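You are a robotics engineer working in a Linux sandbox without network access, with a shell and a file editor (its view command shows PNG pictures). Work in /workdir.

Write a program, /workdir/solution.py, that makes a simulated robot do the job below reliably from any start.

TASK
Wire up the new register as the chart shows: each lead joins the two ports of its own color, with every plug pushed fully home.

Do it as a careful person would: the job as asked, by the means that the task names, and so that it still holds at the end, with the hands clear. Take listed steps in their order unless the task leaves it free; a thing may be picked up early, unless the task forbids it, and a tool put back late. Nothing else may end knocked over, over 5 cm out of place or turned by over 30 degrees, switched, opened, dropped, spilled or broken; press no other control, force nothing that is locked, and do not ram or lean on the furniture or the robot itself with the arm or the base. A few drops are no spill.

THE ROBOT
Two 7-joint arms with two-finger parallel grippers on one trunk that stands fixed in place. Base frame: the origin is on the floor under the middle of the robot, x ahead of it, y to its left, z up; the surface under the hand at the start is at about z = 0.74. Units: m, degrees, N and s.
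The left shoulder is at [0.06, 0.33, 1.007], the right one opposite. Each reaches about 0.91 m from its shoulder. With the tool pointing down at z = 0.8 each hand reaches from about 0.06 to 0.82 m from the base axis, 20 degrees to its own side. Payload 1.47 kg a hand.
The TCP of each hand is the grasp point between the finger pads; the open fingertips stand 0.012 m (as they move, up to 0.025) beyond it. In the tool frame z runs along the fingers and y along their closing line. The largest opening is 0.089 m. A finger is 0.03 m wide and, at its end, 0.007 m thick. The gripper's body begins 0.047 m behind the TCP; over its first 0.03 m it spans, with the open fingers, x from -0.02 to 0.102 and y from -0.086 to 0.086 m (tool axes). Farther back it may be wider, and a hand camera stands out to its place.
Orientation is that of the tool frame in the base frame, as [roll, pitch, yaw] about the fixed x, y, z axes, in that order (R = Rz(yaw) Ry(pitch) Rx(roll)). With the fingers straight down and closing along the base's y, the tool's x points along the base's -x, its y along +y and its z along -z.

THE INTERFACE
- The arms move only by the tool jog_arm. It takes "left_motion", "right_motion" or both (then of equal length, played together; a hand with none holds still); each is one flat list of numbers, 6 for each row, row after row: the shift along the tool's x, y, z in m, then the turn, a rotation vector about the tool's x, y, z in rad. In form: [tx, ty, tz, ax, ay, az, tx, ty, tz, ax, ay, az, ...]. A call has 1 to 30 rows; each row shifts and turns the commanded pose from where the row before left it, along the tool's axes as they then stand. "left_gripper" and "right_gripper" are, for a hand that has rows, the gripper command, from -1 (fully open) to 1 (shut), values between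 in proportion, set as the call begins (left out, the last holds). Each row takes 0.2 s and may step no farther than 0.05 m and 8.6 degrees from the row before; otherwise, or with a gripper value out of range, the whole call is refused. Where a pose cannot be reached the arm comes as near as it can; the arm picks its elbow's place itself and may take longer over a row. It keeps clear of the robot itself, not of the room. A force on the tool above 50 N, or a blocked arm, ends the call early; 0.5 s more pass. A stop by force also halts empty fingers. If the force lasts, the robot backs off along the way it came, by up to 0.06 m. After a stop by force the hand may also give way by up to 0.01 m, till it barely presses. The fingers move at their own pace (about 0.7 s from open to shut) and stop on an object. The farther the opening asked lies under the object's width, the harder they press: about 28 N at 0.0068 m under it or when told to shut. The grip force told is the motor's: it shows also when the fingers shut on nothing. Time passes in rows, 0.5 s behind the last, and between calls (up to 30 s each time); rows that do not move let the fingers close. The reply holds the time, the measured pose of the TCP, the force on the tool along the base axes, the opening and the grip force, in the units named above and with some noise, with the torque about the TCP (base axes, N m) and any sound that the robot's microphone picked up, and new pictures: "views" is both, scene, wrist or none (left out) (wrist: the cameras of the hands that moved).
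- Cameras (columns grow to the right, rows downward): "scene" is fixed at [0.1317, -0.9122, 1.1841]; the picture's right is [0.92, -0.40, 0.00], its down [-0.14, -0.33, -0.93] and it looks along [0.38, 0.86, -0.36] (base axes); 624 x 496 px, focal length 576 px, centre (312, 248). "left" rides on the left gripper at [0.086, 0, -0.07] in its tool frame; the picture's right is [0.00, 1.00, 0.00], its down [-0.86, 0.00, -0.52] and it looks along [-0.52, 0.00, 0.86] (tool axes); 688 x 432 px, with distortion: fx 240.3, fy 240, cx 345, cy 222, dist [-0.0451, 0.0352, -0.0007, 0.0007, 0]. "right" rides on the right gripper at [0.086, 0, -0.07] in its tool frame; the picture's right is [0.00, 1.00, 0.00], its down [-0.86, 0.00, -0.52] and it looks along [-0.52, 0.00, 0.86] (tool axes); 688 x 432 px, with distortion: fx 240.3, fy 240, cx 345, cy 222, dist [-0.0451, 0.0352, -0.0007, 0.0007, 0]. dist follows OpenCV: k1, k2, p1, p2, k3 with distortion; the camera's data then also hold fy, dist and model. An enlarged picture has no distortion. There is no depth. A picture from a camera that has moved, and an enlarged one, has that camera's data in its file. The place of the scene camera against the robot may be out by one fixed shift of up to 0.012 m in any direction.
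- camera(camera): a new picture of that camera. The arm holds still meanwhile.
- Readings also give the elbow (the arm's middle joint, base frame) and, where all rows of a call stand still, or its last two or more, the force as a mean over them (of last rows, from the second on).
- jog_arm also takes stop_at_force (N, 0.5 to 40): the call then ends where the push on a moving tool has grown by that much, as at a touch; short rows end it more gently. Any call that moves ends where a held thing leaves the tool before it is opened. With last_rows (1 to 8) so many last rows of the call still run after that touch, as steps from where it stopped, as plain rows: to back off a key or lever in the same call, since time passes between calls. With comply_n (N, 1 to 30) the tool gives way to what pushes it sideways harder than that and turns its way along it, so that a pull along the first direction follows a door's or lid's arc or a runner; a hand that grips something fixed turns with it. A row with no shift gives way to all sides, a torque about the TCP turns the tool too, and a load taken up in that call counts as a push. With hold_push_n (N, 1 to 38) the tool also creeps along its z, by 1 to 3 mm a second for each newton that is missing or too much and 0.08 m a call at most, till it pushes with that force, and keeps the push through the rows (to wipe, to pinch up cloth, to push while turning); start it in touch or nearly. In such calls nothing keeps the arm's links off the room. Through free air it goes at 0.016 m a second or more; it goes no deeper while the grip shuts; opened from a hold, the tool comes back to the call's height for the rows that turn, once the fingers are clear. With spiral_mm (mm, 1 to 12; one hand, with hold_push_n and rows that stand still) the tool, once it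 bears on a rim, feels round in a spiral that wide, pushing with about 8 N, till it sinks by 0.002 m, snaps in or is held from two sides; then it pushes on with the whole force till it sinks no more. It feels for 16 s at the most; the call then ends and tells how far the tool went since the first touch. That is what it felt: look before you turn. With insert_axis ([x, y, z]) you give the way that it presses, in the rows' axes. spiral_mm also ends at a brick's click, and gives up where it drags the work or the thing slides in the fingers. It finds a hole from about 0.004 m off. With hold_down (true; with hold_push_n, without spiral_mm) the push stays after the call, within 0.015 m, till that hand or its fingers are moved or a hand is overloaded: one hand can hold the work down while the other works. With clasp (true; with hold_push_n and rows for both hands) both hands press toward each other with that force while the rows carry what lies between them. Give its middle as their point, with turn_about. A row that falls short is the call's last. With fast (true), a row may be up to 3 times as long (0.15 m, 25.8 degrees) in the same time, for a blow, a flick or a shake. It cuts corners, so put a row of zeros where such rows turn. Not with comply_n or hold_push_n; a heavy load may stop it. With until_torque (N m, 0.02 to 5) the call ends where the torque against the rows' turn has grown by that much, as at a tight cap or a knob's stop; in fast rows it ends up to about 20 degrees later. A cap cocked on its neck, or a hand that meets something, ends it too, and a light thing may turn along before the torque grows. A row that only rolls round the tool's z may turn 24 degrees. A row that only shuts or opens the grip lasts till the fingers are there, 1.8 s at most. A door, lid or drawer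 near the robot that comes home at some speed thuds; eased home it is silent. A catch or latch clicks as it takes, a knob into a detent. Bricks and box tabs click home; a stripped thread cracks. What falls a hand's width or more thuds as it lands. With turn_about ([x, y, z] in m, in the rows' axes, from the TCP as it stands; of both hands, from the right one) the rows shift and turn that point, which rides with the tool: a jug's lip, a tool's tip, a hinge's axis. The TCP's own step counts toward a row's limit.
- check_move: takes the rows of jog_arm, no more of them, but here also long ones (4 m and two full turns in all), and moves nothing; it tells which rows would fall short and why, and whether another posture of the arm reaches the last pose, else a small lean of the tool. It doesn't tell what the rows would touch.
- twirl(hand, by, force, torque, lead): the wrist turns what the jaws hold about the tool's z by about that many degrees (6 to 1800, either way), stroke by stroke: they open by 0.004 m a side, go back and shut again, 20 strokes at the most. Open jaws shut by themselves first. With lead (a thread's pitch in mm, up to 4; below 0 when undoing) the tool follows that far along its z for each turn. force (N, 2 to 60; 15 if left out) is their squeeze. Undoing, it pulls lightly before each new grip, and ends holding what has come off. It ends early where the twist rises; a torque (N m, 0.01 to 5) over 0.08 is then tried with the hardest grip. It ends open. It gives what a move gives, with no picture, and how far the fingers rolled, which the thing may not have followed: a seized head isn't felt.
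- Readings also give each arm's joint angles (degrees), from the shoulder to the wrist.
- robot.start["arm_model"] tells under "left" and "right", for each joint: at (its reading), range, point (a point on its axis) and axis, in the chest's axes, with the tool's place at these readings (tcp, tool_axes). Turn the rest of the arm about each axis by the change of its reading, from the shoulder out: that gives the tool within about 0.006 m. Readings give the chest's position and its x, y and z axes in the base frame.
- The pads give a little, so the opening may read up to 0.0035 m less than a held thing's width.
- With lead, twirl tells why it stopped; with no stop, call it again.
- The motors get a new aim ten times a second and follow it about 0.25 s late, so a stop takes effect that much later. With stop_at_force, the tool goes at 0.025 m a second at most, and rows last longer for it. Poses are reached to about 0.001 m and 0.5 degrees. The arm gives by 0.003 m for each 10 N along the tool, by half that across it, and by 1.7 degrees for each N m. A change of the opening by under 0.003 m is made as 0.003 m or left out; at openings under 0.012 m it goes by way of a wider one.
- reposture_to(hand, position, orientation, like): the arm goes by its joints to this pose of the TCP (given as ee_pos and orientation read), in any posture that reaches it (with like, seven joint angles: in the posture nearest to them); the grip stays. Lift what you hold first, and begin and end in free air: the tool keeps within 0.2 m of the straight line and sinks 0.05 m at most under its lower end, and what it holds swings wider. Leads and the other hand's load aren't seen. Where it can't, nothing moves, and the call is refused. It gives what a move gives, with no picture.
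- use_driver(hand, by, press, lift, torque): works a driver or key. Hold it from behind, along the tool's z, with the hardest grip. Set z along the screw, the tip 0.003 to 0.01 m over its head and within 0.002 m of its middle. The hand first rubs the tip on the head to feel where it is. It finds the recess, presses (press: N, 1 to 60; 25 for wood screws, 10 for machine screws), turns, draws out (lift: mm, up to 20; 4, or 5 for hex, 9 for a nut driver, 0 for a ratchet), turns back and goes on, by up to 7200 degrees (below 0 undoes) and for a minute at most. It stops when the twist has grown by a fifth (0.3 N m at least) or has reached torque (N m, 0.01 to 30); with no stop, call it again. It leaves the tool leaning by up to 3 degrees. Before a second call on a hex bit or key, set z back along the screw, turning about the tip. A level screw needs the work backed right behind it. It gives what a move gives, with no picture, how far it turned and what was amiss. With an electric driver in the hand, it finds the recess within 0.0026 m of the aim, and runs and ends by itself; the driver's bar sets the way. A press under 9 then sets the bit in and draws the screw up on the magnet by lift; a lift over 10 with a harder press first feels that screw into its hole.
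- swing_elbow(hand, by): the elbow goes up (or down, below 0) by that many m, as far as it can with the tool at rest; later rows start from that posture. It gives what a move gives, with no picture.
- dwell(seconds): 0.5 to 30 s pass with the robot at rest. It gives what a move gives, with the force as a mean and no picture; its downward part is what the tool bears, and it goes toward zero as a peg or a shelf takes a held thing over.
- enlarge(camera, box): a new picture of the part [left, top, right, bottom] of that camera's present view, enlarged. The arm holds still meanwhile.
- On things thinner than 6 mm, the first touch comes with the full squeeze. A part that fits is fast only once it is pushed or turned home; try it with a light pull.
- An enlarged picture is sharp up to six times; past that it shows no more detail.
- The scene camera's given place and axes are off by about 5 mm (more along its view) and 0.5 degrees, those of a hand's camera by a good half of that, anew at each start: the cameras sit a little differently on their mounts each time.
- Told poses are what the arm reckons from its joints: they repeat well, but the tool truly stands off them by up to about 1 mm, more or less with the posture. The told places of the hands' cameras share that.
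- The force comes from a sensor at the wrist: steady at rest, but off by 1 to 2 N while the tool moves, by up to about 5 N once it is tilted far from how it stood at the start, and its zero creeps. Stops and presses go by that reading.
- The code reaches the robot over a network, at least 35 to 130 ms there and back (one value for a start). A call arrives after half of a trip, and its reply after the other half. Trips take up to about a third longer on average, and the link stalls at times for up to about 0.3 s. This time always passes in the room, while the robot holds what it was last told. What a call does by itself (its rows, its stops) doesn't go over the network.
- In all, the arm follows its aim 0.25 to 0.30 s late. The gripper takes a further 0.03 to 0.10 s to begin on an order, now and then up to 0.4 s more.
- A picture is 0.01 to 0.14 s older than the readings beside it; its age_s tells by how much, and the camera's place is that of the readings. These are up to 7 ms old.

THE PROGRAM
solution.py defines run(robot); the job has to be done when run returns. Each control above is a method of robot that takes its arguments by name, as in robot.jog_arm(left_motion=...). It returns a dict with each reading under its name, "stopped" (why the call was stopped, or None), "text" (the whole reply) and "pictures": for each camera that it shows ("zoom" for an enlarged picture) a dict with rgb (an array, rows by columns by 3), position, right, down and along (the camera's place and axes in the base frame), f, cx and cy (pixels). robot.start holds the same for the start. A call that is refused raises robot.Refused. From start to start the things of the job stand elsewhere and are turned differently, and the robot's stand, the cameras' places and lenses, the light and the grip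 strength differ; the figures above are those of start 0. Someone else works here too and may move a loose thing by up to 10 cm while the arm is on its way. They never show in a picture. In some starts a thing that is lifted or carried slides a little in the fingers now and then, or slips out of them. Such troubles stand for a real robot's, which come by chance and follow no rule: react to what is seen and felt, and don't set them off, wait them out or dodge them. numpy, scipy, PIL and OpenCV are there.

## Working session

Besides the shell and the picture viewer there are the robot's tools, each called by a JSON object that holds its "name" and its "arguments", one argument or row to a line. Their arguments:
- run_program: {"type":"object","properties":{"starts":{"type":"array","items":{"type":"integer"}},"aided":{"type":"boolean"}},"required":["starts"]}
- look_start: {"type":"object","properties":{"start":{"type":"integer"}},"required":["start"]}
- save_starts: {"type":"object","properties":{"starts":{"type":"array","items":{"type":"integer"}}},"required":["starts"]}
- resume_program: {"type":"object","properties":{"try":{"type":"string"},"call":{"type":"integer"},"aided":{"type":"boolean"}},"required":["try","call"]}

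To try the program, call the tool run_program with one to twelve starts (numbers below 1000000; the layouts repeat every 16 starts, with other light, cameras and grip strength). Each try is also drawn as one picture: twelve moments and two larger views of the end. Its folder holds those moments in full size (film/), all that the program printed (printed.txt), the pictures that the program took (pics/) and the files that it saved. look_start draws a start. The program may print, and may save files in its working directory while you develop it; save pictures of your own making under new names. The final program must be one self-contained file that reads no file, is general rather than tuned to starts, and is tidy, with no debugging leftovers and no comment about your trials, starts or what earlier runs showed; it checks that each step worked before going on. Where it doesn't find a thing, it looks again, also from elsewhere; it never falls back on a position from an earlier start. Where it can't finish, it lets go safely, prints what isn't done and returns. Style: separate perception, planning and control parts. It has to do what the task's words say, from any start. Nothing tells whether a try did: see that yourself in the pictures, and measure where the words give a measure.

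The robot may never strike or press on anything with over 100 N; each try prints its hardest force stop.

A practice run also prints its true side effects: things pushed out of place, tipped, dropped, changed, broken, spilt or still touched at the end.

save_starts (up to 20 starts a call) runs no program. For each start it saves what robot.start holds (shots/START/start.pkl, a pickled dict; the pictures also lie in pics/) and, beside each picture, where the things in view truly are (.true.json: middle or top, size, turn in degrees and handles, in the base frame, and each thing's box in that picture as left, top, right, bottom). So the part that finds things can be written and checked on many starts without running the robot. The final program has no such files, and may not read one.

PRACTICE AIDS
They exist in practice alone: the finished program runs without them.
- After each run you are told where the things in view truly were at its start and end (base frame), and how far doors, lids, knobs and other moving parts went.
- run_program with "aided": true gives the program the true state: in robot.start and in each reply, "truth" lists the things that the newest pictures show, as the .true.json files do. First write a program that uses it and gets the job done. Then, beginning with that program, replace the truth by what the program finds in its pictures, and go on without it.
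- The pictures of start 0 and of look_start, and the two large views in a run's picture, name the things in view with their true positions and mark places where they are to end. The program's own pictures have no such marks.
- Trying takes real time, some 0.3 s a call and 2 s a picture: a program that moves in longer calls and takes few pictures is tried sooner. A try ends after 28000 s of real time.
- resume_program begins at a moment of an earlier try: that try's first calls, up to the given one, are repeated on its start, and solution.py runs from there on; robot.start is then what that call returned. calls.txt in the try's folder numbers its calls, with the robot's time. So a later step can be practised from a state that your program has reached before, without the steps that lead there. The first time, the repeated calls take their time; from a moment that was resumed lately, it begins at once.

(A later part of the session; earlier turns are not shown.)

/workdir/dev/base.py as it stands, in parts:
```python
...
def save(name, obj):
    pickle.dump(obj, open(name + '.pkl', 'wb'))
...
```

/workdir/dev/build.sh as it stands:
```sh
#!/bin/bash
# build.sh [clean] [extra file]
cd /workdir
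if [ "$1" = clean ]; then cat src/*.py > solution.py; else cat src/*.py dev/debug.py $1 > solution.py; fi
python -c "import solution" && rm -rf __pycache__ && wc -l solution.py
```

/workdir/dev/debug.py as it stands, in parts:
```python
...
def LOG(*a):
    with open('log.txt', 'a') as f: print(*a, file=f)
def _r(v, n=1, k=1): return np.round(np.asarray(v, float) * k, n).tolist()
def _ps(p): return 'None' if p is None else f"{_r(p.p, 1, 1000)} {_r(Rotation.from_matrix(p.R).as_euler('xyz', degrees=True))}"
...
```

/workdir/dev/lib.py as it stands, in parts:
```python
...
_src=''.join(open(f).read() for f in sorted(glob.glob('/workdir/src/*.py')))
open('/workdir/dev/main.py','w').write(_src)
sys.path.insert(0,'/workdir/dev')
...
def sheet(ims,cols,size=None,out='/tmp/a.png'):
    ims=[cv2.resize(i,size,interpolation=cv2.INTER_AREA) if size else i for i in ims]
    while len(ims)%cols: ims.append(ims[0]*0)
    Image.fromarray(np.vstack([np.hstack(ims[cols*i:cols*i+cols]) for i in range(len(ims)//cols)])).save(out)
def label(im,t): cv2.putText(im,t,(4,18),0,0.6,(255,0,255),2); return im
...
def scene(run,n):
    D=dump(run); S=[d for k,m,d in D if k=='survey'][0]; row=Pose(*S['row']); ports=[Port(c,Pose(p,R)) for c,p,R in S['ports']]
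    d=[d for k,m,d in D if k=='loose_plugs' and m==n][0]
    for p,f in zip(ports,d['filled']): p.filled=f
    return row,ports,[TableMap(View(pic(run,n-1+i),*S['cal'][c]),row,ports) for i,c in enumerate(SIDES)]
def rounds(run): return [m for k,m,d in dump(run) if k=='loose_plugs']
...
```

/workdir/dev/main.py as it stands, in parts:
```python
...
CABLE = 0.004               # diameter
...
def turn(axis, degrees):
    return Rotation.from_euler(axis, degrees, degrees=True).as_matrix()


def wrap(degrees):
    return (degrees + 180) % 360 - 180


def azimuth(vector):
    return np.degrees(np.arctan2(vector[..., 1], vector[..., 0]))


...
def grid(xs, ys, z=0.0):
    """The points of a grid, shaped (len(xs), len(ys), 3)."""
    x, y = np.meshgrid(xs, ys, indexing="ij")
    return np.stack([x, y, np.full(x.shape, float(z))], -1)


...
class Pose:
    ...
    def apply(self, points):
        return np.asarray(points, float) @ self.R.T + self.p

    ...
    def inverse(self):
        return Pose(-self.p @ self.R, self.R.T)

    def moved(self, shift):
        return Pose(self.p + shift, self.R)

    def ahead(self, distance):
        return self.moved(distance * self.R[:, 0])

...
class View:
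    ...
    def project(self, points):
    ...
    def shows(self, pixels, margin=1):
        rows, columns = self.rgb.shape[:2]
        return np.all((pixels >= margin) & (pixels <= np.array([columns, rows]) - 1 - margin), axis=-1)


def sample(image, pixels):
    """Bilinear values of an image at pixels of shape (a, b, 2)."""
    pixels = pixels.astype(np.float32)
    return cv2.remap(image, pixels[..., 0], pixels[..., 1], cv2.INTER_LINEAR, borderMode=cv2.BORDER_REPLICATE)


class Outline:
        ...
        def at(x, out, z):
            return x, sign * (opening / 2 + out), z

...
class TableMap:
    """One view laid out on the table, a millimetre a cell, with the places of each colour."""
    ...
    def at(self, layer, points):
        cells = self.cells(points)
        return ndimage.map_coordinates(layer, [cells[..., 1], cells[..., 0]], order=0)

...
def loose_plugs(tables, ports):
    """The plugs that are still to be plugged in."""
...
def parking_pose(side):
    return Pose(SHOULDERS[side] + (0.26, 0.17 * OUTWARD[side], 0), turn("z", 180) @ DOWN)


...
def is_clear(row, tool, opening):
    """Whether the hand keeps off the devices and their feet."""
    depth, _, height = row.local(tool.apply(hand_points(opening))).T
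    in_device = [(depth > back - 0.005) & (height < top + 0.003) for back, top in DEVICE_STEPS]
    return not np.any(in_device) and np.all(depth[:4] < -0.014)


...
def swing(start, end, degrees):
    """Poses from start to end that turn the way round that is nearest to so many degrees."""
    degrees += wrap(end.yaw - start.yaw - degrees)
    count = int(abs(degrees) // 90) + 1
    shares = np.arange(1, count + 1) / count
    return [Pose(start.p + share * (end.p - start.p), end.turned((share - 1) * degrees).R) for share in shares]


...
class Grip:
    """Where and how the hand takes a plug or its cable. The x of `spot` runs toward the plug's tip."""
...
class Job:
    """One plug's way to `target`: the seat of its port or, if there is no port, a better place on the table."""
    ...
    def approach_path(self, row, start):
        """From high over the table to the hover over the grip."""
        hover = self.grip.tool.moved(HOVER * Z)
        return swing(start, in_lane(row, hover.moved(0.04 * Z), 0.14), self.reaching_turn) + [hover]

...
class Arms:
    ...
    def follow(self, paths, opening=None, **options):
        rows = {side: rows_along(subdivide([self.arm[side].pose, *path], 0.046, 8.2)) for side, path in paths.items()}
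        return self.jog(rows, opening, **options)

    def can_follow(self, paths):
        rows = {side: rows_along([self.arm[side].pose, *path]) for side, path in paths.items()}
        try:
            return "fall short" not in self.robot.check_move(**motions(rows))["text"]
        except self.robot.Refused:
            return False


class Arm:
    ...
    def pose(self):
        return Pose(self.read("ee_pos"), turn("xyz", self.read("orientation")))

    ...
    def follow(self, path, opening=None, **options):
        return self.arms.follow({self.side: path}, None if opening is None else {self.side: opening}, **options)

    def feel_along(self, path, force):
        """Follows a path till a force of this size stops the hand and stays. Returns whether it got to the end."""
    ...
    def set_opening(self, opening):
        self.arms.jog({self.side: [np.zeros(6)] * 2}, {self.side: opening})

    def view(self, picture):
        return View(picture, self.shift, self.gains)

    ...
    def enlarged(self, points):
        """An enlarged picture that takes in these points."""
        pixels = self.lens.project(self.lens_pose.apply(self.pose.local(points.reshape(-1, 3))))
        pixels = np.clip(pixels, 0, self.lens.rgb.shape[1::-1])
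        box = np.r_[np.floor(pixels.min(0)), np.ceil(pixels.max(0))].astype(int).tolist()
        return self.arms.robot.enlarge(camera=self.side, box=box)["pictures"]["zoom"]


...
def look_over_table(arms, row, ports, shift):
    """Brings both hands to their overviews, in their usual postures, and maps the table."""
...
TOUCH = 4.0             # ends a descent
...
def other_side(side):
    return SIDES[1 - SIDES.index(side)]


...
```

View /tmp/b.png

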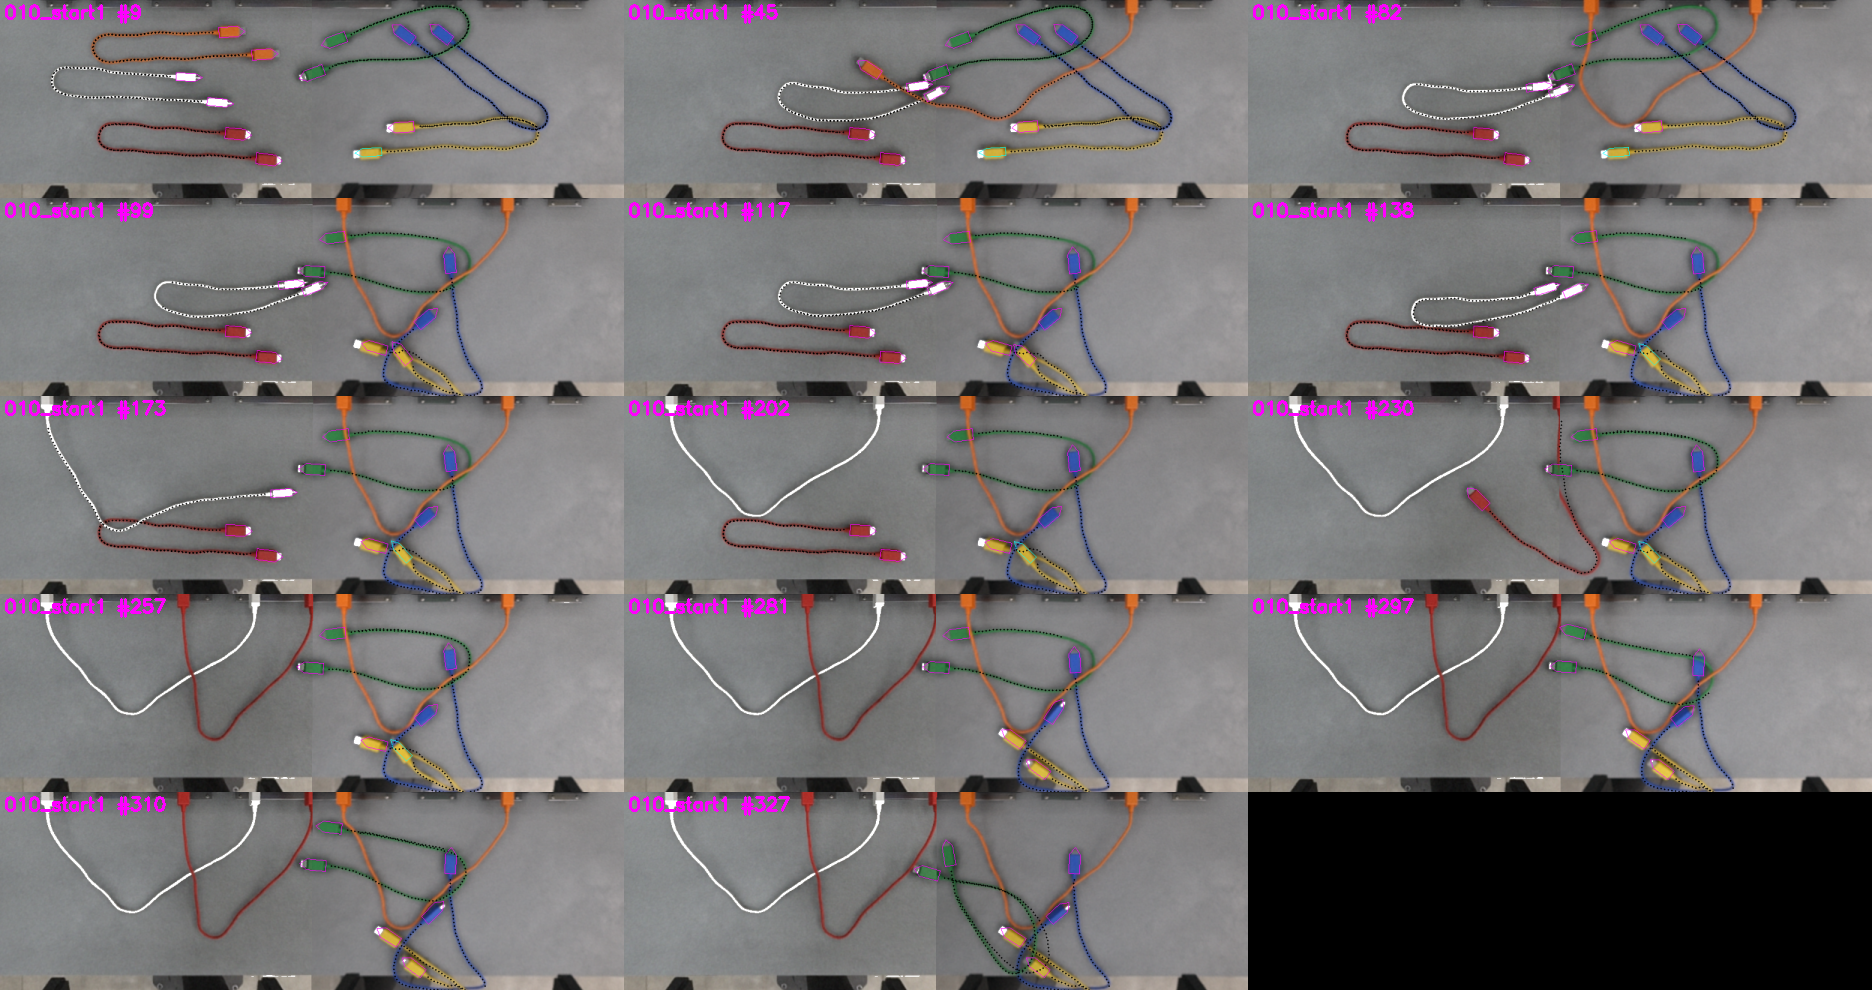

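View /tmp/a.png

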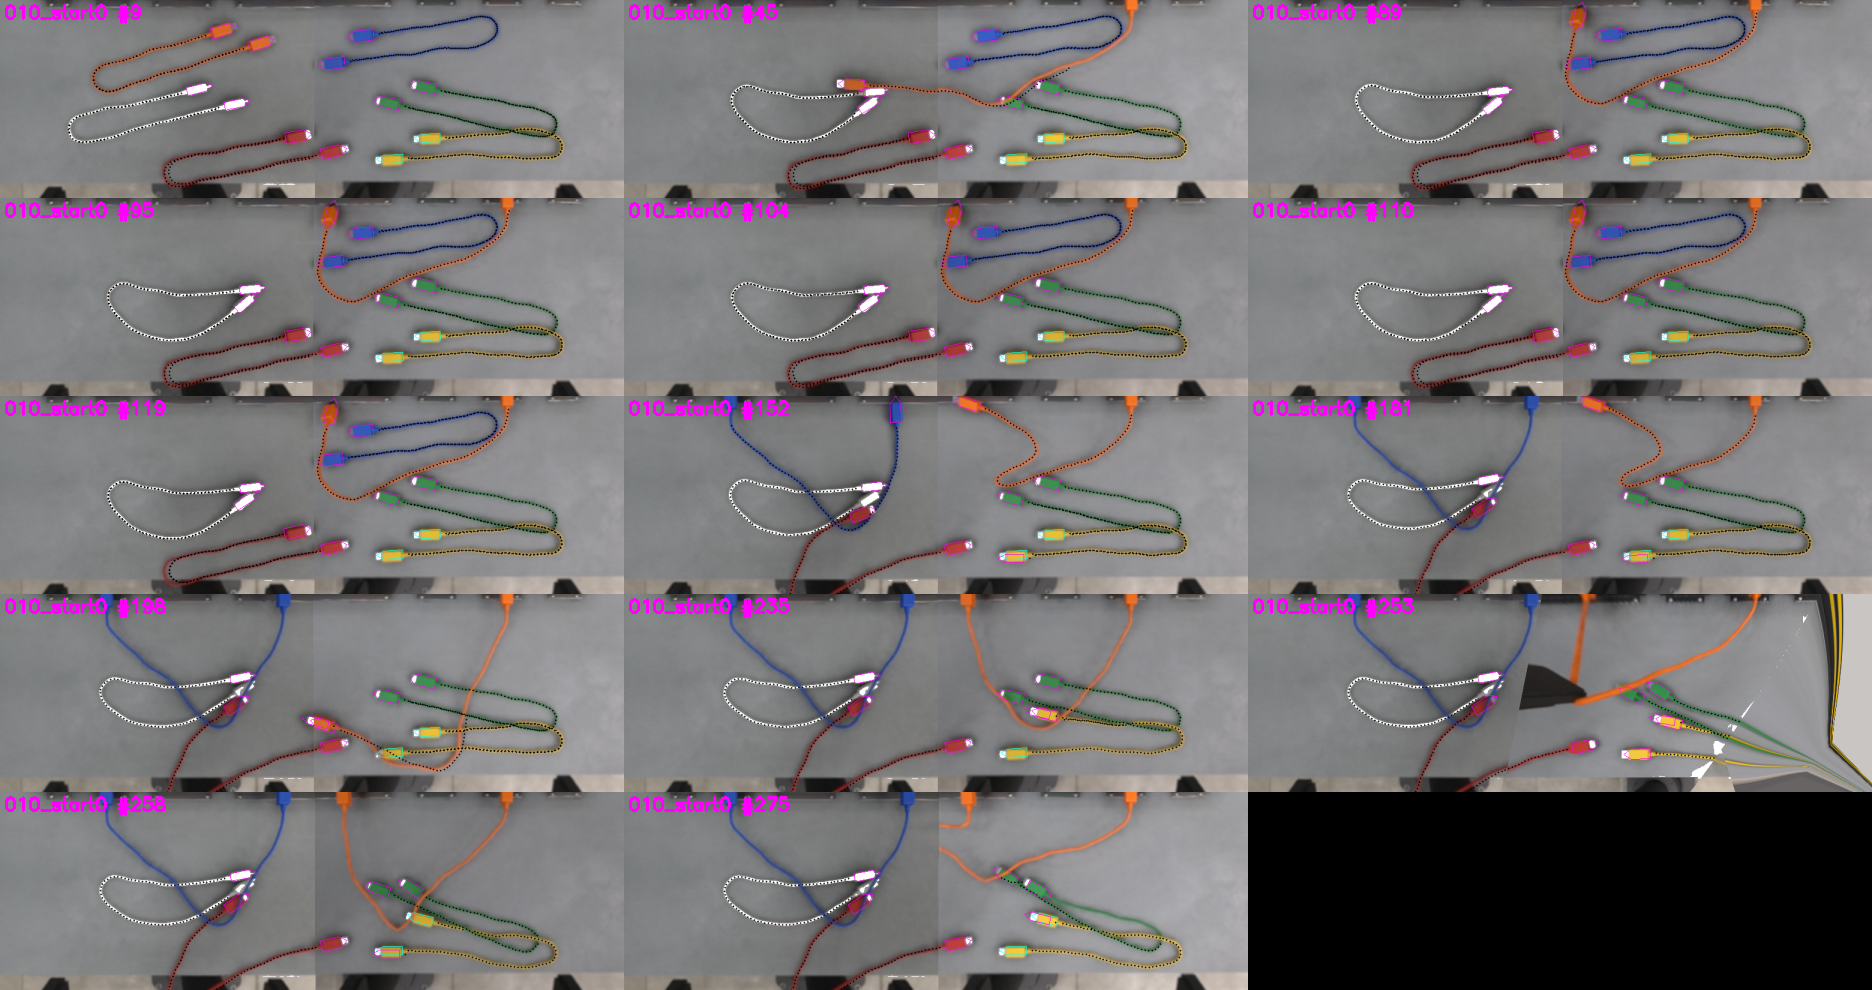

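View /workdir/runs/010_start0/film.png

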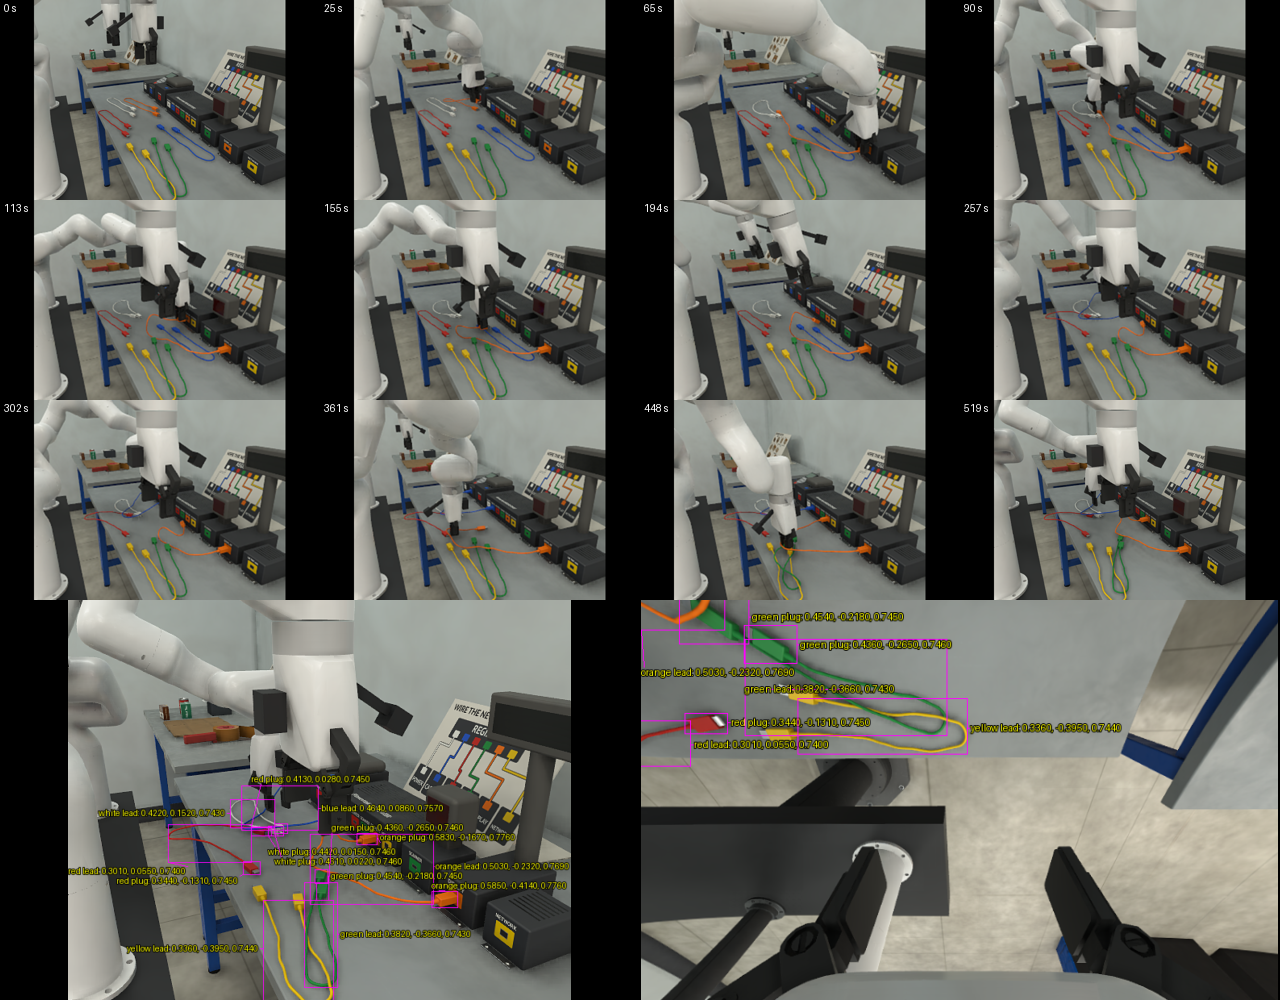

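```bash
cd /workdir; grep -nE "#(5[0-9]|6[0-9]|7[0-9]|8[0-5]) |measure|take_hold" runs/010_start0/log.txt | sed -n 4,48p | cut -c1-170 | sed 's/ q\[[^]]*\]//'; echo; grep -E "#(24[0-9]|25[0-1]) " runs/010_start0/log.txt | cut -c1-420 | sed 's/ q\[[^]]*\]//g'
```

```text
64:   #50 t89.6 jog1 L [458.2, 33.5, 775.5] [179.8, 5.0, -94.0] F[0.2, 0.0, -0.2] w26.9 {'stop_at_force': 4.0}  stopped in row 1 (left hand): the force on the tool change
65:   #51 t90.4 jog1 L [458.3, 33.6, 775.6] [179.9, 5.0, -94.0] F[0.1, -0.1, -0.3] w26.9   
66:   #52 t91.6 jog2 L [458.2, 33.8, 777.5] [179.9, 4.9, -94.0] F[0.0, 0.1, 2.5] w17.7 {'left_gripper': 1.0}  
67:take_hold: w 0.0177 z 0.7775 [-4.0, 0.0, 31.0] [180.0, -5.0, 180.0] (0.0s)
68:   #53 t94.8 jog2 L [457.3, 33.7, 841.3] [179.9, 5.0, -94.0] F[0.3, -0.4, -0.5] w17.7 {'stop_at_force': 6.0}  
69:   #54 t107.3 jog16 L [546.0, -167.2, 805.8] [179.9, 5.3, -180.0] F[-0.4, -0.5, -0.2] w17.3 {'stop_at_force': 6.0}  
70:   #55 enlarge {'camera': 'left', 'box': [309, 217, 384, 342]} [(433, 688, 3)]
71:measure_held_plug: [2.1, -0.3, 0.0] [0.0, 0.0, 0.0] (0.0s)
72:measure_port: None at None (0.1s)
73:   #56 t108.4 jog1 L [552.7, -166.7, 806.3] [179.7, 4.8, 179.5] F[0.1, -0.1, 0.3] w17.3 {'stop_at_force': 4.0}  
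74:   #57 t109.2 jog1 L [557.9, -167.7, 806.7] [-179.6, 5.1, -179.9] F[-0.2, -0.5, -0.2] w17.3 {'stop_at_force': 4.0}  
75:   #58 t110.0 jog1 L [559.6, -166.8, 805.5] [-179.6, 5.1, -180.0] F[0.1, -0.5, 0.0] w17.3   
76:   #59 t110.8 jog1 L [561.0, -166.3, 806.1] [179.7, 4.8, -180.0] F[0.0, -0.6, 0.0] w17.3   
77:   #60 t111.6 jog1 L [561.5, -167.6, 806.0] [179.9, 5.2, 179.9] F[-0.4, -0.8, -0.1] w17.3   
78:   #61 t112.4 jog1 L [563.8, -167.7, 806.3] [179.9, 5.2, 180.0] F[-0.1, -0.3, 0.1] w17.3   
79:   #62 t113.2 jog1 L [564.8, -167.2, 806.5] [-179.6, 5.0, 179.5] F[0.1, -0.4, 0.1] w17.3   
80:   #63 t114.0 jog1 L [565.9, -167.3, 806.3] [179.7, 4.6, 179.9] F[-3.7, 0.0, 0.9] w17.3   
81:   #64 t114.8 jog1 L [565.9, -167.5, 806.0] [179.8, 4.6, 179.7] F[-6.2, 1.0, 0.9] w17.3   
82:   #65 t115.6 jog1 L [566.0, -167.7, 805.9] [179.9, 4.4, 179.6] F[-8.2, 1.3, 0.9] w17.3   
83:   #66 t116.4 jog1 L [566.0, -168.0, 805.9] [-179.9, 4.4, 179.9] F[-11.6, 2.5, 2.2] w17.3   
84:   #67 t117.2 jog1 L [565.9, -168.1, 805.6] [179.9, 4.8, 179.5] F[-15.7, 3.5, 3.2] w17.3   
85:   #68 t118.1 jog1 L [567.5, -164.9, 806.9] [-179.8, 5.7, 179.8] F[-2.2, -1.0, -1.5] w17.3   
87:   #69 t119.0 jog1 L [545.5, -166.5, 807.5] [180.0, 5.3, 179.9] F[0.0, -0.6, -0.1] w17.3   
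88:   #70 enlarge {'camera': 'left', 'box': [308, 221, 383, 339]} [(433, 688, 3)]
89:measure_held_plug: [-0.9, -0.2, -0.0] [0.0, 0.0, 0.0] (0.0s)
90:measure_port: None at None (0.1s)
91:   #71 t120.2 jog1 L [552.4, -167.7, 805.5] [179.8, 4.9, 179.8] F[0.0, -0.5, 0.3] w17.3 {'stop_at_force': 4.0}  
92:   #72 t121.0 jog1 L [559.3, -166.7, 805.7] [-179.8, 4.7, 179.9] F[-0.2, -0.5, 0.2] w17.3 {'stop_at_force': 4.0}  
93:   #73 t126.0 jog10 L [573.6, -165.5, 810.8] [179.0, -1.4, 178.8] F[0.3, -1.1, 0.0] w17.3 {'hold_push_n': 25, 'spiral_mm
95:   #74 t127.1 jog1 L [545.0, -166.6, 805.7] [-179.8, 4.8, -179.9] F[-0.1, -0.6, 0.0] w17.3   
96:   #75 enlarge {'camera': 'left', 'box': [308, 219, 383, 343]} [(433, 688, 3)]
97:measure_held_plug: [0.2, 0.2, 0.0] [0.0, 0.0, 0.0] (0.0s)
98:measure_port: [4.3, 1.1, 0.0] [0.0, 0.0, 0.0] at [602.5, -166.3, 775.7] [0.0, 0.0, -0.2] (0.1s)
99:   #76 t128.5 jog1 L [558.0, -165.5, 806.0] [179.8, 5.0, 179.5] F[0.0, -0.4, 0.4] w17.3 {'stop_at_force': 4.0}  
100:   #77 t129.3 jog1 L [562.4, -166.4, 806.2] [179.8, 5.0, 180.0] F[0.0, -0.4, 0.2] w17.3 {'stop_at_force': 4.0}  
101:   #78 t146.7 jog10 L [572.3, -165.2, 807.0] [-179.7, 4.3, 178.9] F[-5.3, -8.1, -3.1] w16.8 {'hold_push_n': 25, 'spiral
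103:   #79 t147.7 jog1 L [554.4, -160.0, 809.4] [-180.0, 5.9, -179.0] F[0.1, -0.7, -0.2] w17.3   
104:   #80 t151.0 jog2 L [488.6, -158.6, 809.3] [-180.0, 5.9, -179.1] F[-0.2, -0.5, 0.5] w17.3 {'stop_at_force': 6.0}  
105:   #81 t153.1 jog1 L [488.9, -159.7, 784.3] [-179.8, 6.1, -179.0] F[0.2, -0.6, 1.1] w17.3 {'stop_at_force': 4.0}  stopped in row 1 (left hand): the force on the tool 
106:   #82 t154.2 jog1 L [489.0, -159.7, 784.3] [-179.8, 5.7, -179.1] F[0.7, -0.6, 1.4] w17.3 {'stop_at_force': 4.0}  stopped in row 1 (left hand): the force on the tool 
107:   #83 t155.3 jog1 L [488.5, -159.8, 784.2] [180.0, 6.1, -179.1] F[0.2, -0.6, 0.7] w17.3 {'stop_at_force': 4.0}  stopped in row 1 (left hand): the force on the tool c
108:   #84 t156.3 jog1 L [488.8, -160.1, 784.1] [179.8, 5.7, -179.2] F[-0.4, -0.6, 0.4] w17.3 {'stop_at_force': 4.0}  stopped in row 1 (left hand): the force on the tool 
109:   #85 t157.6 jog2 L [489.0, -159.0, 784.4] [179.8, 5.7, -179.2] F[-0.2, -0.4, 0.4] w26.9 {'left_gripper': 0.387}  
170:take_hold: w 0.0179 z 0.7673 [-5.0, -0.0, 22.3] [-180.0, -5.0, -180.0] (0.0s)
174:measure_held_plug: [0.4, -0.0, 0.0] [0.0, 0.0, 0.0] (0.0s)

   #240 t434.1 jog1 R [448.3, -292.9, 766.5] [180.0, 4.9, -102.8] F[0.2, 0.1, 0.3] w28.1 {'stop_at_force': 4.0}  
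   #241 t435.4 jog2 R [449.0, -293.5, 766.8] [-179.9, 5.3, -102.8] F[0.1, 0.1, 0.3] w17.9 {'right_gripper': 1.0}  
   #242 t438.6 jog2 R [448.5, -294.2, 831.8] [-179.8, 5.4, -102.8] F[0.3, -0.1, -0.2] w17.9 {'stop_at_force': 6.0}  
   #243 t442.8 jog18 R [383.0, -268.7, 833.7] [-180.0, 5.4, -168.3] F[2.1, -1.1, -0.7] w17.9 {'stop_at_force': 6.0}  stopped in row 11 (right hand): the force on the tool changed by as much as was asked; the commanded pose now lies on the row's line, as far along as the tool got
   #244 t443.9 jog9 R [381.2, -268.6, 833.3] [-179.7, 5.4, -170.2] F[3.8, -1.7, -1.0] w17.9 {'stop_at_force': 6.0}  stopped in row 2 (right hand): the force on the tool changed by as much as was asked; the commanded pose now lies on the row's line, as far along as the tool got
   #245 t444.7 jog1 R [381.1, -268.6, 833.3] [-179.8, 5.4, -170.2] F[3.9, -2.0, -0.8] w17.9 {'stop_at_force': 6.0}  
   #246 t447.8 jog2 R [380.5, -267.6, 780.5] [-179.8, 5.3, -170.2] F[1.5, -0.8, 0.3] w17.9 {'stop_at_force': 4.0}  stopped in row 2 (right hand): the force on the tool changed by as much as was asked; the commanded pose now lies on the row's line, as far along as the tool got
   #247 t449.0 jog2 R [379.8, -267.4, 780.5] [-179.8, 5.3, -170.1] F[2.2, -0.3, 0.2] w27.6 {'right_gripper': 0.373}  
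   #248 t451.0 jog1 R [377.8, -268.4, 815.8] [-179.7, 5.5, -170.1] F[4.5, -0.9, -0.6] w27.6 {'stop_at_force': 12.0}  
   #249 t453.8 jog24 L [359.8, 333.0, 1008.2] [-179.4, -7.4, 0.0] F[0.1, -0.8, 0.2] w88.3 R [406.8, -275.7, 884.7] [-174.4, 3.5, -150.1] F[14.1, 0.1, -6.6] w80.5 {'left_gripper': -1.0, 'right_gripper': -1.0}  stopped in row 7 (right hand): the force on the tool passed its limit at 62 N (the readings are from after the stop); th
   #250 t455.2 rep0 L [401.2, 142.5, 1008.9] [-179.8, -16.0, -0.4] F[0.2, -1.1, 0.4] w88.3 {'hand': 'left', 'position': [0.4006975741384313, 0.14245339336330579, 1.0090068686840559], 'orientation': [180.0, -15.999999999999996, -0.1654754993116895], 'like': [6.5, -30.0, 23.3, 140.3, 4.5, 53.7, 25.7]}  
   #251 t456.9 rep0 R [427.3, -276.2, 911.3] [-166.8, 4.1, -121.4] F[23.4, 12.1, -14.2] w78.9 {'hand': 'right', 'position': [0.3993112917643168, -0.3375446047795815, 1.0090068686840559], 'orientation': [180.0, -15.999999999999996, -0.1654754993116895], 'like': [13.7, -41.5, -12.6, 149.3, -11.4, 56.1, 8.3]}  stopped (right hand): the force on the tool passed its limit at 6
```

```bash
cd /workdir; cat > /tmp/t6.py <<'E'
import sys; sys.path.insert(0,'/workdir/dev')
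from lib import *
ims=[]
for run in ['010_start0','010_start1','010_start3','010_start13']:
    row,ports,T=scene(run,rounds(run)[0])
    P=row.apply(grid(np.arange(0.3,-0.5,-0.002),np.arange(1.1,-1.1,-0.002)))
    out=[(sample(t.view.rgb,t.view.project(P))*t.view.shows(t.view.project(P))[...,None]) for t in T]
    im=np.where((np.arange(1100)<550)[None,:,None],out[0],out[1]).clip(0,255).astype('u1').copy()
    for y in np.arange(-1,1.01,0.1): 
        c=int((1.1-y)/0.002); cv2.line(im,(c,380),(c,400),(255,0,255),1); cv2.putText(im,f'{y:.1f}',(c-12,375),0,0.4,(255,0,255),1)
    ims.append(label(im,f'{run} row {row.p.round(3)}'))
sheet(ims,1)
E
python /tmp/t6.py
```

```text
(no output)
```

View /tmp/a.png

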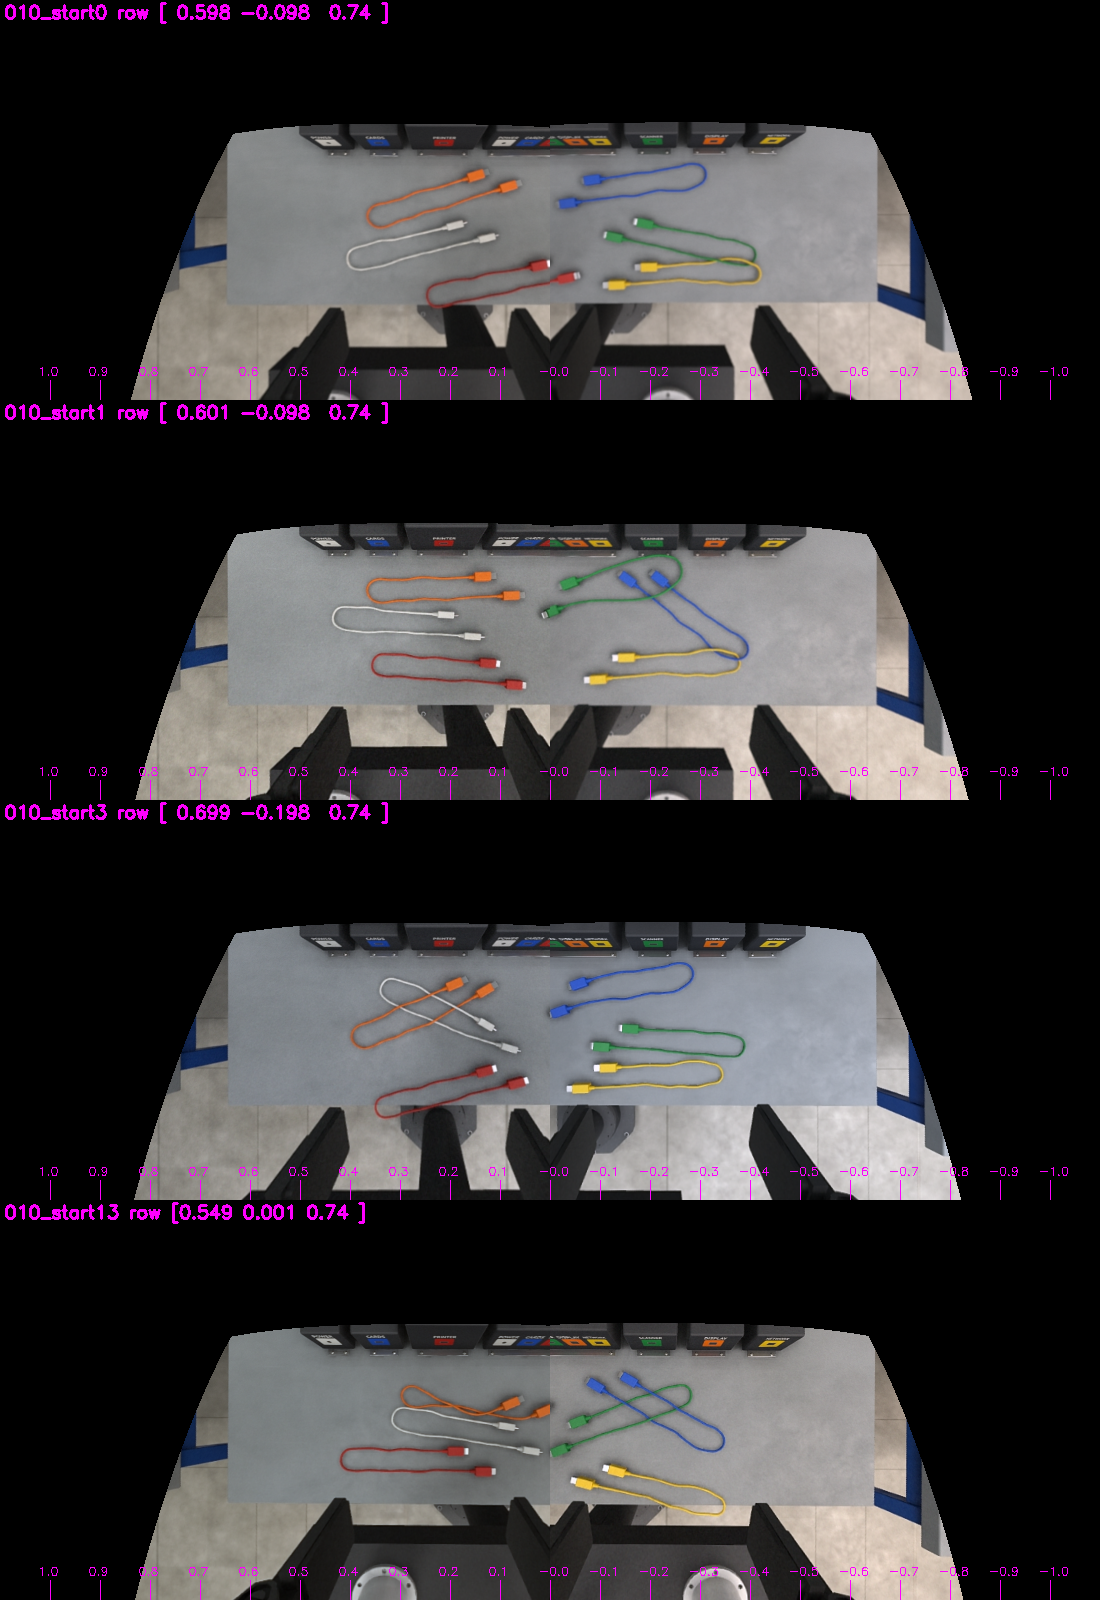

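```bash
cd /workdir; cat > /tmp/t7.py <<'E'
import json,glob,numpy as np
for d in sorted(glob.glob('/workdir/shots/*'),key=lambda s:int(s.split('/')[-1])):
    print(d.split('/')[-1],end=' ')
print()
E
python /tmp/t7.py; ls shots/0 shots/0/pics; grep -h "^survey" runs/007*/log.txt | cut -c1-70
cat > /tmp/e1.py <<'E'
def centred(table, colour, cable):
    normals = np.cross(Z, np.gradient(cable, axis=0))
    normals /= np.linalg.norm(normals, axis=1, keepdims=True)
    offsets = np.linspace(-0.007, 0.007, 15)
    weights = table.at(table.masks[colour], cable[:, None] + normals[:, None] * offsets[:, None])
    return cable + normals * (weights @ offsets / (weights.sum(1) + 0.5))[:, None]

def bend_of(plugs):
    plug = max(plugs, key=lambda p: len(p.cable))
    cable = centred(plug.table, plug.colour, plug.cable)
    ends = np.mean([p.pose.p for p in plugs], axis=0)
    k = np.argmax(np.linalg.norm(cable - ends, axis=1))
    piece = cable[max(k - 9, 0):k + 10]
    return Pose(cable[k], turn('z', azimuth(piece[0] + piece[-1] - 2 * cable[k]))), piece, plug

def shift_of(table, colour, piece, reach):
    shifts = grid(*[np.arange(-reach, reach + 1e-6, 0.001)] * 2).reshape(-1, 3)
    mask = cv2.GaussianBlur(table.masks[colour], (0, 0), 1.5)
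    scores = table.at(mask, shifts[:, None] + piece).mean(1) - 3 * np.linalg.norm(shifts, axis=1)
    return shifts[np.argmax(scores)], scores.max()

def snap(arms, name):
    from PIL import Image
    Image.fromarray(np.asarray(arms.robot.r.camera(camera='scene')['pictures']['scene']['rgb'], 'u1')).save(name + '.png')

def arc(row, tool, way):
    return [tool.moved(0.25 * (1 - np.cos(a)) * way * 0.8 + 0.30 * np.sin(a) * Z) for a in np.radians([0, 20, 40, 60, 90])]

def move_lead(arms, row, ports, tables, plugs, colour, side, y, heading=0):
    arm, idle = arms.arm[side], other_side(side)
    bend, piece, plug = bend_of([p for p in plugs if p.colour == colour])
    target = row @ Pose(np.array([-0.35, y, 0.002]), turn('z', heading))
    turned = wrap(target.yaw - bend.yaw)
    def paths(bend, flip):
        grip = Grip(bend.ahead(0.004).turned(flip), CABLE, rise=-0.0015)
        tool = grip.tool
        end = (target @ bend.inverse() @ tool).moved(0.003 * Z)
        up, down = arc(row, tool, bend.R[:, 0]), arc(row, end, target.R[:, 0])[::-1]
        return grip, [up[1:] + [up[-1].moved(0.03 * Z)], swing(up[-1].moved(0.03 * Z), down[0].moved(0.03 * Z), turned), down]
    for flip in sorted((90, -90), key=lambda f: abs(wrap(bend.yaw + f - row.yaw))):
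        grip, (up, over, down) = paths(bend, flip)
        job = Job(plug, grip, None, 0, side=side, reaching_turn=wrap(grip.tool.yaw - row.yaw))
        if is_clear(row, grip.tool, 0.024) and arms.can_follow({side: job.approach_path(row, arm.pose) + [grip.tool] + up + over + down, idle: [parking_pose(idle)]}):
            break
    else:
        LOG('NOTE cannot', colour); return
    arms.follow({side: job.approach_path(row, arm.pose), idle: [parking_pose(idle)]}, {side: 0.024})
    table = TableMap(arm.view(arm.enlarged(bend.apply(grid((-0.04, 0.07), (-0.05, 0.05))))), row, ports)
    shift, score = shift_of(table, colour, piece, 0.012)
    LOG('NOTE', colour, _ps(bend), 'shift', _r(shift, 1, 1000), score)
    grip, (up, over, down) = paths(bend.moved(shift), flip)
    arm.follow([grip.tool.moved(0.03 * Z)])
    arm.feel_along([grip.tool], TOUCH)
    arm.set_opening(0)
    LOG('NOTE grip', arm.width, arm.pose.p[2])
    arm.follow(up[:2]); snap(arms, f'{colour}_1')
    arm.follow(up[2:]); snap(arms, f'{colour}_2')
    arm.follow(over); snap(arms, f'{colour}_3')
    LOG('NOTE held', arm.width, arm.force)
    arm.follow(down[:-2]); snap(arms, f'{colour}_4')
    arm.feel_along(down[-2:], TOUCH)
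    arm.set_opening(0.02)
    arm.follow([arm.pose.moved(0.05 * Z)])

def wire_up(arms, row, ports):
    for colour, side, y in [('white', 'left', 0.55), ('yellow', 'right', -0.52), ('red', 'left', 0.44), ('green', 'right', -0.41), (None, 0, 0)]:
        tables = look_over_table(arms, row, ports, (0, 0))
        plugs = loose_plugs(tables, ports)
        if colour: move_lead(arms, row, ports, tables, plugs, colour, side, y)
E
dev/build.sh /tmp/e1.py
```

```text
0 1 2 3 4 5 6 7 8 9 10 11 12 13 14 15 
shots/0:
pics
start.pkl

shots/0/pics:
000_left.json
000_left.png
000_left.true.json
000_right.json
000_right.png
000_right.true.json
000_scene.json
000_scene.png
000_scene.true.json
1592 solution.py
```

{"name": "run_program", "arguments": {
  "starts": [0,1,3,13],
  "aided": true
}}

```text
start 0: the program ran to its end; ended at 153 s after 89 calls; force stops 0; side effects: white till lead a on the floor; white till lead b on the floor; red till lead a on the floor; red till lead b on the floor; green till lead a on the floor; green till lead b on the floor; picture: runs/011_start0/film.png
truly, at the start (base frame, m): white lead middle [0.402, 0.199, 0.743]; white plug middle [0.426, 0.032, 0.746], turned -166.0 degrees; white plug middle [0.451, 0.094, 0.746], turned -166.0 degrees; blue lead middle [0.531, -0.299, 0.743]; blue plug middle [0.492, -0.135, 0.745], turned 8.0 degrees; blue plug middle [0.537, -0.184, 0.745], turned 8.0 degrees; red lead middle [0.327, 0.037, 0.743]; red plug middle [0.344, -0.131, 0.745], turned -168.0 degrees; red plug middle [0.371, -0.07, 0.745], turned -168.0 degrees; green lead middle [0.405, -0.393, 0.743]; green plug middle [0.425, -0.226, 0.745], turned -13.0 degrees; green plug middle [0.45, -0.287, 0.745],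 turned -13.0 degrees; orange lead middle [0.493, 0.157, 0.743]; orange plug middle [0.526, -0.011, 0.747], turned -163.0 degrees; orange plug middle [0.548, 0.052, 0.747], turned -163.0 degrees; yellow lead middle [0.351, -0.403, 0.744]
truly, at the end (base frame, m): white lead middle [0.015, 0.341, 0.014]; white plug middle [-0.219, 0.303, 0.006], turned 93.0 degrees; blue lead middle [0.531, -0.299, 0.743]; blue plug middle [0.492, -0.135, 0.745], turned 8.0 degrees; blue plug middle [0.537, -0.184, 0.745], turned 8.0 degrees; green lead middle [0.168, -0.489, 0.012]; orange lead middle [0.493, 0.157, 0.743]; orange plug middle [0.526, -0.011, 0.747], turned -163.0 degrees; orange plug middle [0.548, 0.052, 0.747], turned -163.0 degrees
Not done: the red, green, blue, orange, yellow, white lead(s).
clock 152.4 calls 73

start 1: the program ran to its end; ended at 124 s after 74 calls; force stops 0; side effects: red till lead is still touched; picture: runs/011_start1/film.png
truly, at the start (base frame, m): white lead middle [0.457, 0.227, 0.743]; white plug middle [0.429, 0.061, 0.746], turned 177.0 degrees; white plug middle [0.471, 0.112, 0.746], turned 177.0 degrees; blue lead middle [0.455, -0.395, 0.743]; blue plug middle [0.541, -0.253, 0.745], turned -37.0 degrees; blue plug middle [0.542, -0.316, 0.745], turned -38.0 degrees; red lead middle [0.363, 0.145, 0.743]; red plug middle [0.334, -0.021, 0.745], turned 176.0 degrees; red plug middle [0.377, 0.03, 0.745], turned 176.0 degrees; green lead middle [0.538, -0.255, 0.745]; green plug middle [0.478, -0.102, 0.745], turned 21.0 degrees; green plug middle [0.534, -0.138, 0.745], turned 21.0 degrees; orange lead middle [0.52, 0.154, 0.743]; orange plug middle [0.509, -0.016, 0.747], turned -178.0 degrees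; orange plug middle [0.546, 0.039, 0.747], turned -178.0 degrees; yellow lead middle [0.373, -0.365, 0.744]
truly, at the end (base frame, m): white lead middle [0.257, 0.429, 0.722]; white plug middle [0.431, 0.401, 0.746], turned 135.0 degrees; white plug middle [0.333, 0.471, 0.746], turned -56.0 degrees; blue lead middle [0.364, -0.622, 0.743]; blue plug middle [0.525, -0.605, 0.745], turned -84.0 degrees; blue plug middle [0.484, -0.634, 0.745], turned -99.0 degrees; red lead middle [0.252, 0.331, 0.733]; red plug middle [0.433, 0.302, 0.745], turned -85.0 degrees; red plug middle [0.324, 0.394, 0.747], turned -91.0 degrees; green lead middle [0.488, -0.259, 0.743]; green plug middle [0.477, -0.102, 0.745], turned 4.0 degrees; green plug middle [0.533, -0.139, 0.745], turned -3.0 degrees; orange lead middle [0.521, 0.154, 0.743]; orange plug middle [0.509, -0.016, 0.747], turned -178.0 degrees; orange plug middle [0.546, 0.039, 0.747], turned -178.0 degrees; yellow lead middle [0.39, -0.368, 0.743]
Not done: the red, green, blue, orange, yellow, white lead(s).
clock 123.5 calls 62

start 3: the program ran to its end; ended at 124 s after 73 calls; force stops 0; side effects: red till lead a on the floor; red till lead b on the floor; green till lead a on the floor; green till lead b on the floor; yellow till lead a on the floor; yellow till lead b on the floor; picture: runs/011_start3/film.png
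truly, at the start (base frame, m): white lead middle [0.584, 0.041, 0.743]; white plug middle [0.507, -0.111, 0.746], turned 164.0 degrees; white plug middle [0.553, -0.065, 0.747], turned 150.0 degrees; blue lead middle [0.634, -0.375, 0.743]; blue plug middle [0.579, -0.218, 0.745], turned 20.0 degrees; blue plug middle [0.634, -0.256, 0.745], turned 20.0 degrees; red lead middle [0.41, 0.041, 0.742]; red plug middle [0.437, -0.125, 0.745], turned -165.0 degrees; red plug middle [0.461, -0.063, 0.745], turned -165.0 degrees; green lead middle [0.515, -0.47, 0.743]; green plug middle [0.51, -0.302, 0.745], turned -4.0 degrees; green plug middle [0.545, -0.358, 0.745], turned -4.0 degrees; orange lead middle [0.562, 0.092, 0.745]; orange plug middle [0.62, -0.065, 0.747], turned -150.0 degrees; orange plug middle [0.632, -0.006, 0.747], turned -157.0 degrees; yellow lead middle [0.451, -0.43, 0.743]
truly, at the end (base frame, m): white lead middle [0.584, 0.041, 0.743]; white plug middle [0.507, -0.111, 0.746], turned 164.0 degrees; white plug middle [0.553, -0.065, 0.747], turned 150.0 degrees; blue lead middle [0.634, -0.375, 0.743]; blue plug middle [0.579, -0.218, 0.745], turned 20.0 degrees; blue plug middle [0.634, -0.256, 0.745], turned 20.0 degrees; green lead middle [0.386, -0.504, 0.007]; orange lead middle [0.562, 0.092, 0.745]; orange plug middle [0.62, -0.065, 0.747], turned -150.0 degrees; orange plug middle [0.632, -0.006, 0.747], turned -157.0 degrees
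Not done: the red, green, blue, orange, yellow, white lead(s).
clock 123.8 calls 61

start 13: the program ran to its end; ended at 91 s after 59 calls; force stops 0; side effects: white till lead a on the floor; white till lead b on the floor; red till lead a on the floor; red till lead b on the floor; picture: runs/011_start13/film.png
truly, at the start (base frame, m): white lead middle [0.395, 0.21, 0.743]; white plug middle [0.351, 0.047, 0.746], turned 171.0 degrees; white plug middle [0.398, 0.094, 0.746], turned 171.0 degrees; blue lead middle [0.41, -0.247, 0.744]; blue plug middle [0.477, -0.094, 0.746], turned -31.0 degrees; blue plug middle [0.489, -0.159, 0.746], turned -30.0 degrees; red lead middle [0.327, 0.306, 0.743]; red plug middle [0.31, 0.138, 0.745], turned 180.0 degrees; red plug middle [0.349, 0.192, 0.745], turned 180.0 degrees; green lead middle [0.426, -0.174, 0.743]; green plug middle [0.351, -0.024, 0.745], turned 21.0 degrees; green plug middle [0.407, -0.059, 0.745], turned 22.0 degrees; orange lead middle [0.437, 0.188, 0.743]; orange plug middle [0.429, 0.02, 0.747], turned -156.0 degrees; orange plug middle [0.443, 0.085, 0.747], turned -156.0 degrees; yellow lead middle [0.262, -0.241, 0.743]
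truly, at the end (base frame, m): blue lead middle [0.41, -0.247, 0.744]; blue plug middle [0.477, -0.094, 0.746], turned -31.0 degrees; blue plug middle [0.489, -0.159, 0.746], turned -30.0 degrees; red lead middle [0.301, 0.308, 0.017]; green lead middle [0.426, -0.174, 0.743]; green plug middle [0.351, -0.024, 0.745], turned 21.0 degrees; green plug middle [0.407, -0.059, 0.745], turned 22.0 degrees; orange lead middle [0.443, 0.187, 0.743]; orange plug middle [0.429, 0.02, 0.747], turned -156.0 degrees; orange plug middle [0.443, 0.085, 0.747], turned -157.0 degrees; yellow lead middle [0.262, -0.241, 0.743]; yellow plug middle [0.287, -0.072, 0.747], turned -14.0 degrees; yellow plug middle [0.312, -0.134, 0.747], turned -14.0 degrees
Not done: the red, green, blue, orange, yellow, white lead(s).
clock 90.9 calls 51
```

```bash
cd /workdir; grep -h NOTE runs/011_start0/log.txt | cut -c1-150; python - <<'E'
import sys; sys.path.insert(0,'/workdir/dev')
from lib import *
ims=[]
for r,c in [('0','yellow'),('0','green'),('0','red'),('1','yellow')]:
    for k in '1234':
        ims.append(label(np.array(Image.open(f'/workdir/runs/011_start{r}/{c}_{k}.png'))[:,:500].copy(),r+c+k))
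sheet(ims,4,(420,416))
E
```

```text
NOTE white [378.5, 307.5, 742.0] [0.0, 0.0, -77.8] shift [2.0, -2.0, 0.0] 0.8144755125977768
NOTE grip 0.0037 0.7652
NOTE held 0.0037 [-0.3 -0.6  0. ]
NOTE yellow [348.4, -515.3, 742.0] [0.0, 0.0, 81.0] shift [0.0, 1.0, 0.0] 0.8159289569854736
NOTE grip 0.0032 0.7672
NOTE held 0.0032 [ 0.4  0.2 -0.4]
NOTE red [308.4, 140.7, 742.0] [0.0, 0.0, -77.7] shift [-1.0, 7.0, 0.0] 0.8421425523703727
NOTE grip 0.0037 0.7653
NOTE held 0.0037 [ 0.1 -0.1 -0.2]
NOTE green [385.9, -508.6, 742.0] [0.0, 0.0, 81.6] shift [-2.0, 1.0, 0.0] 0.8382877715618854
NOTE grip 0.0037 0.7652
NOTE held 0.0037 [ 0.4 -0.1 -0.1]
```

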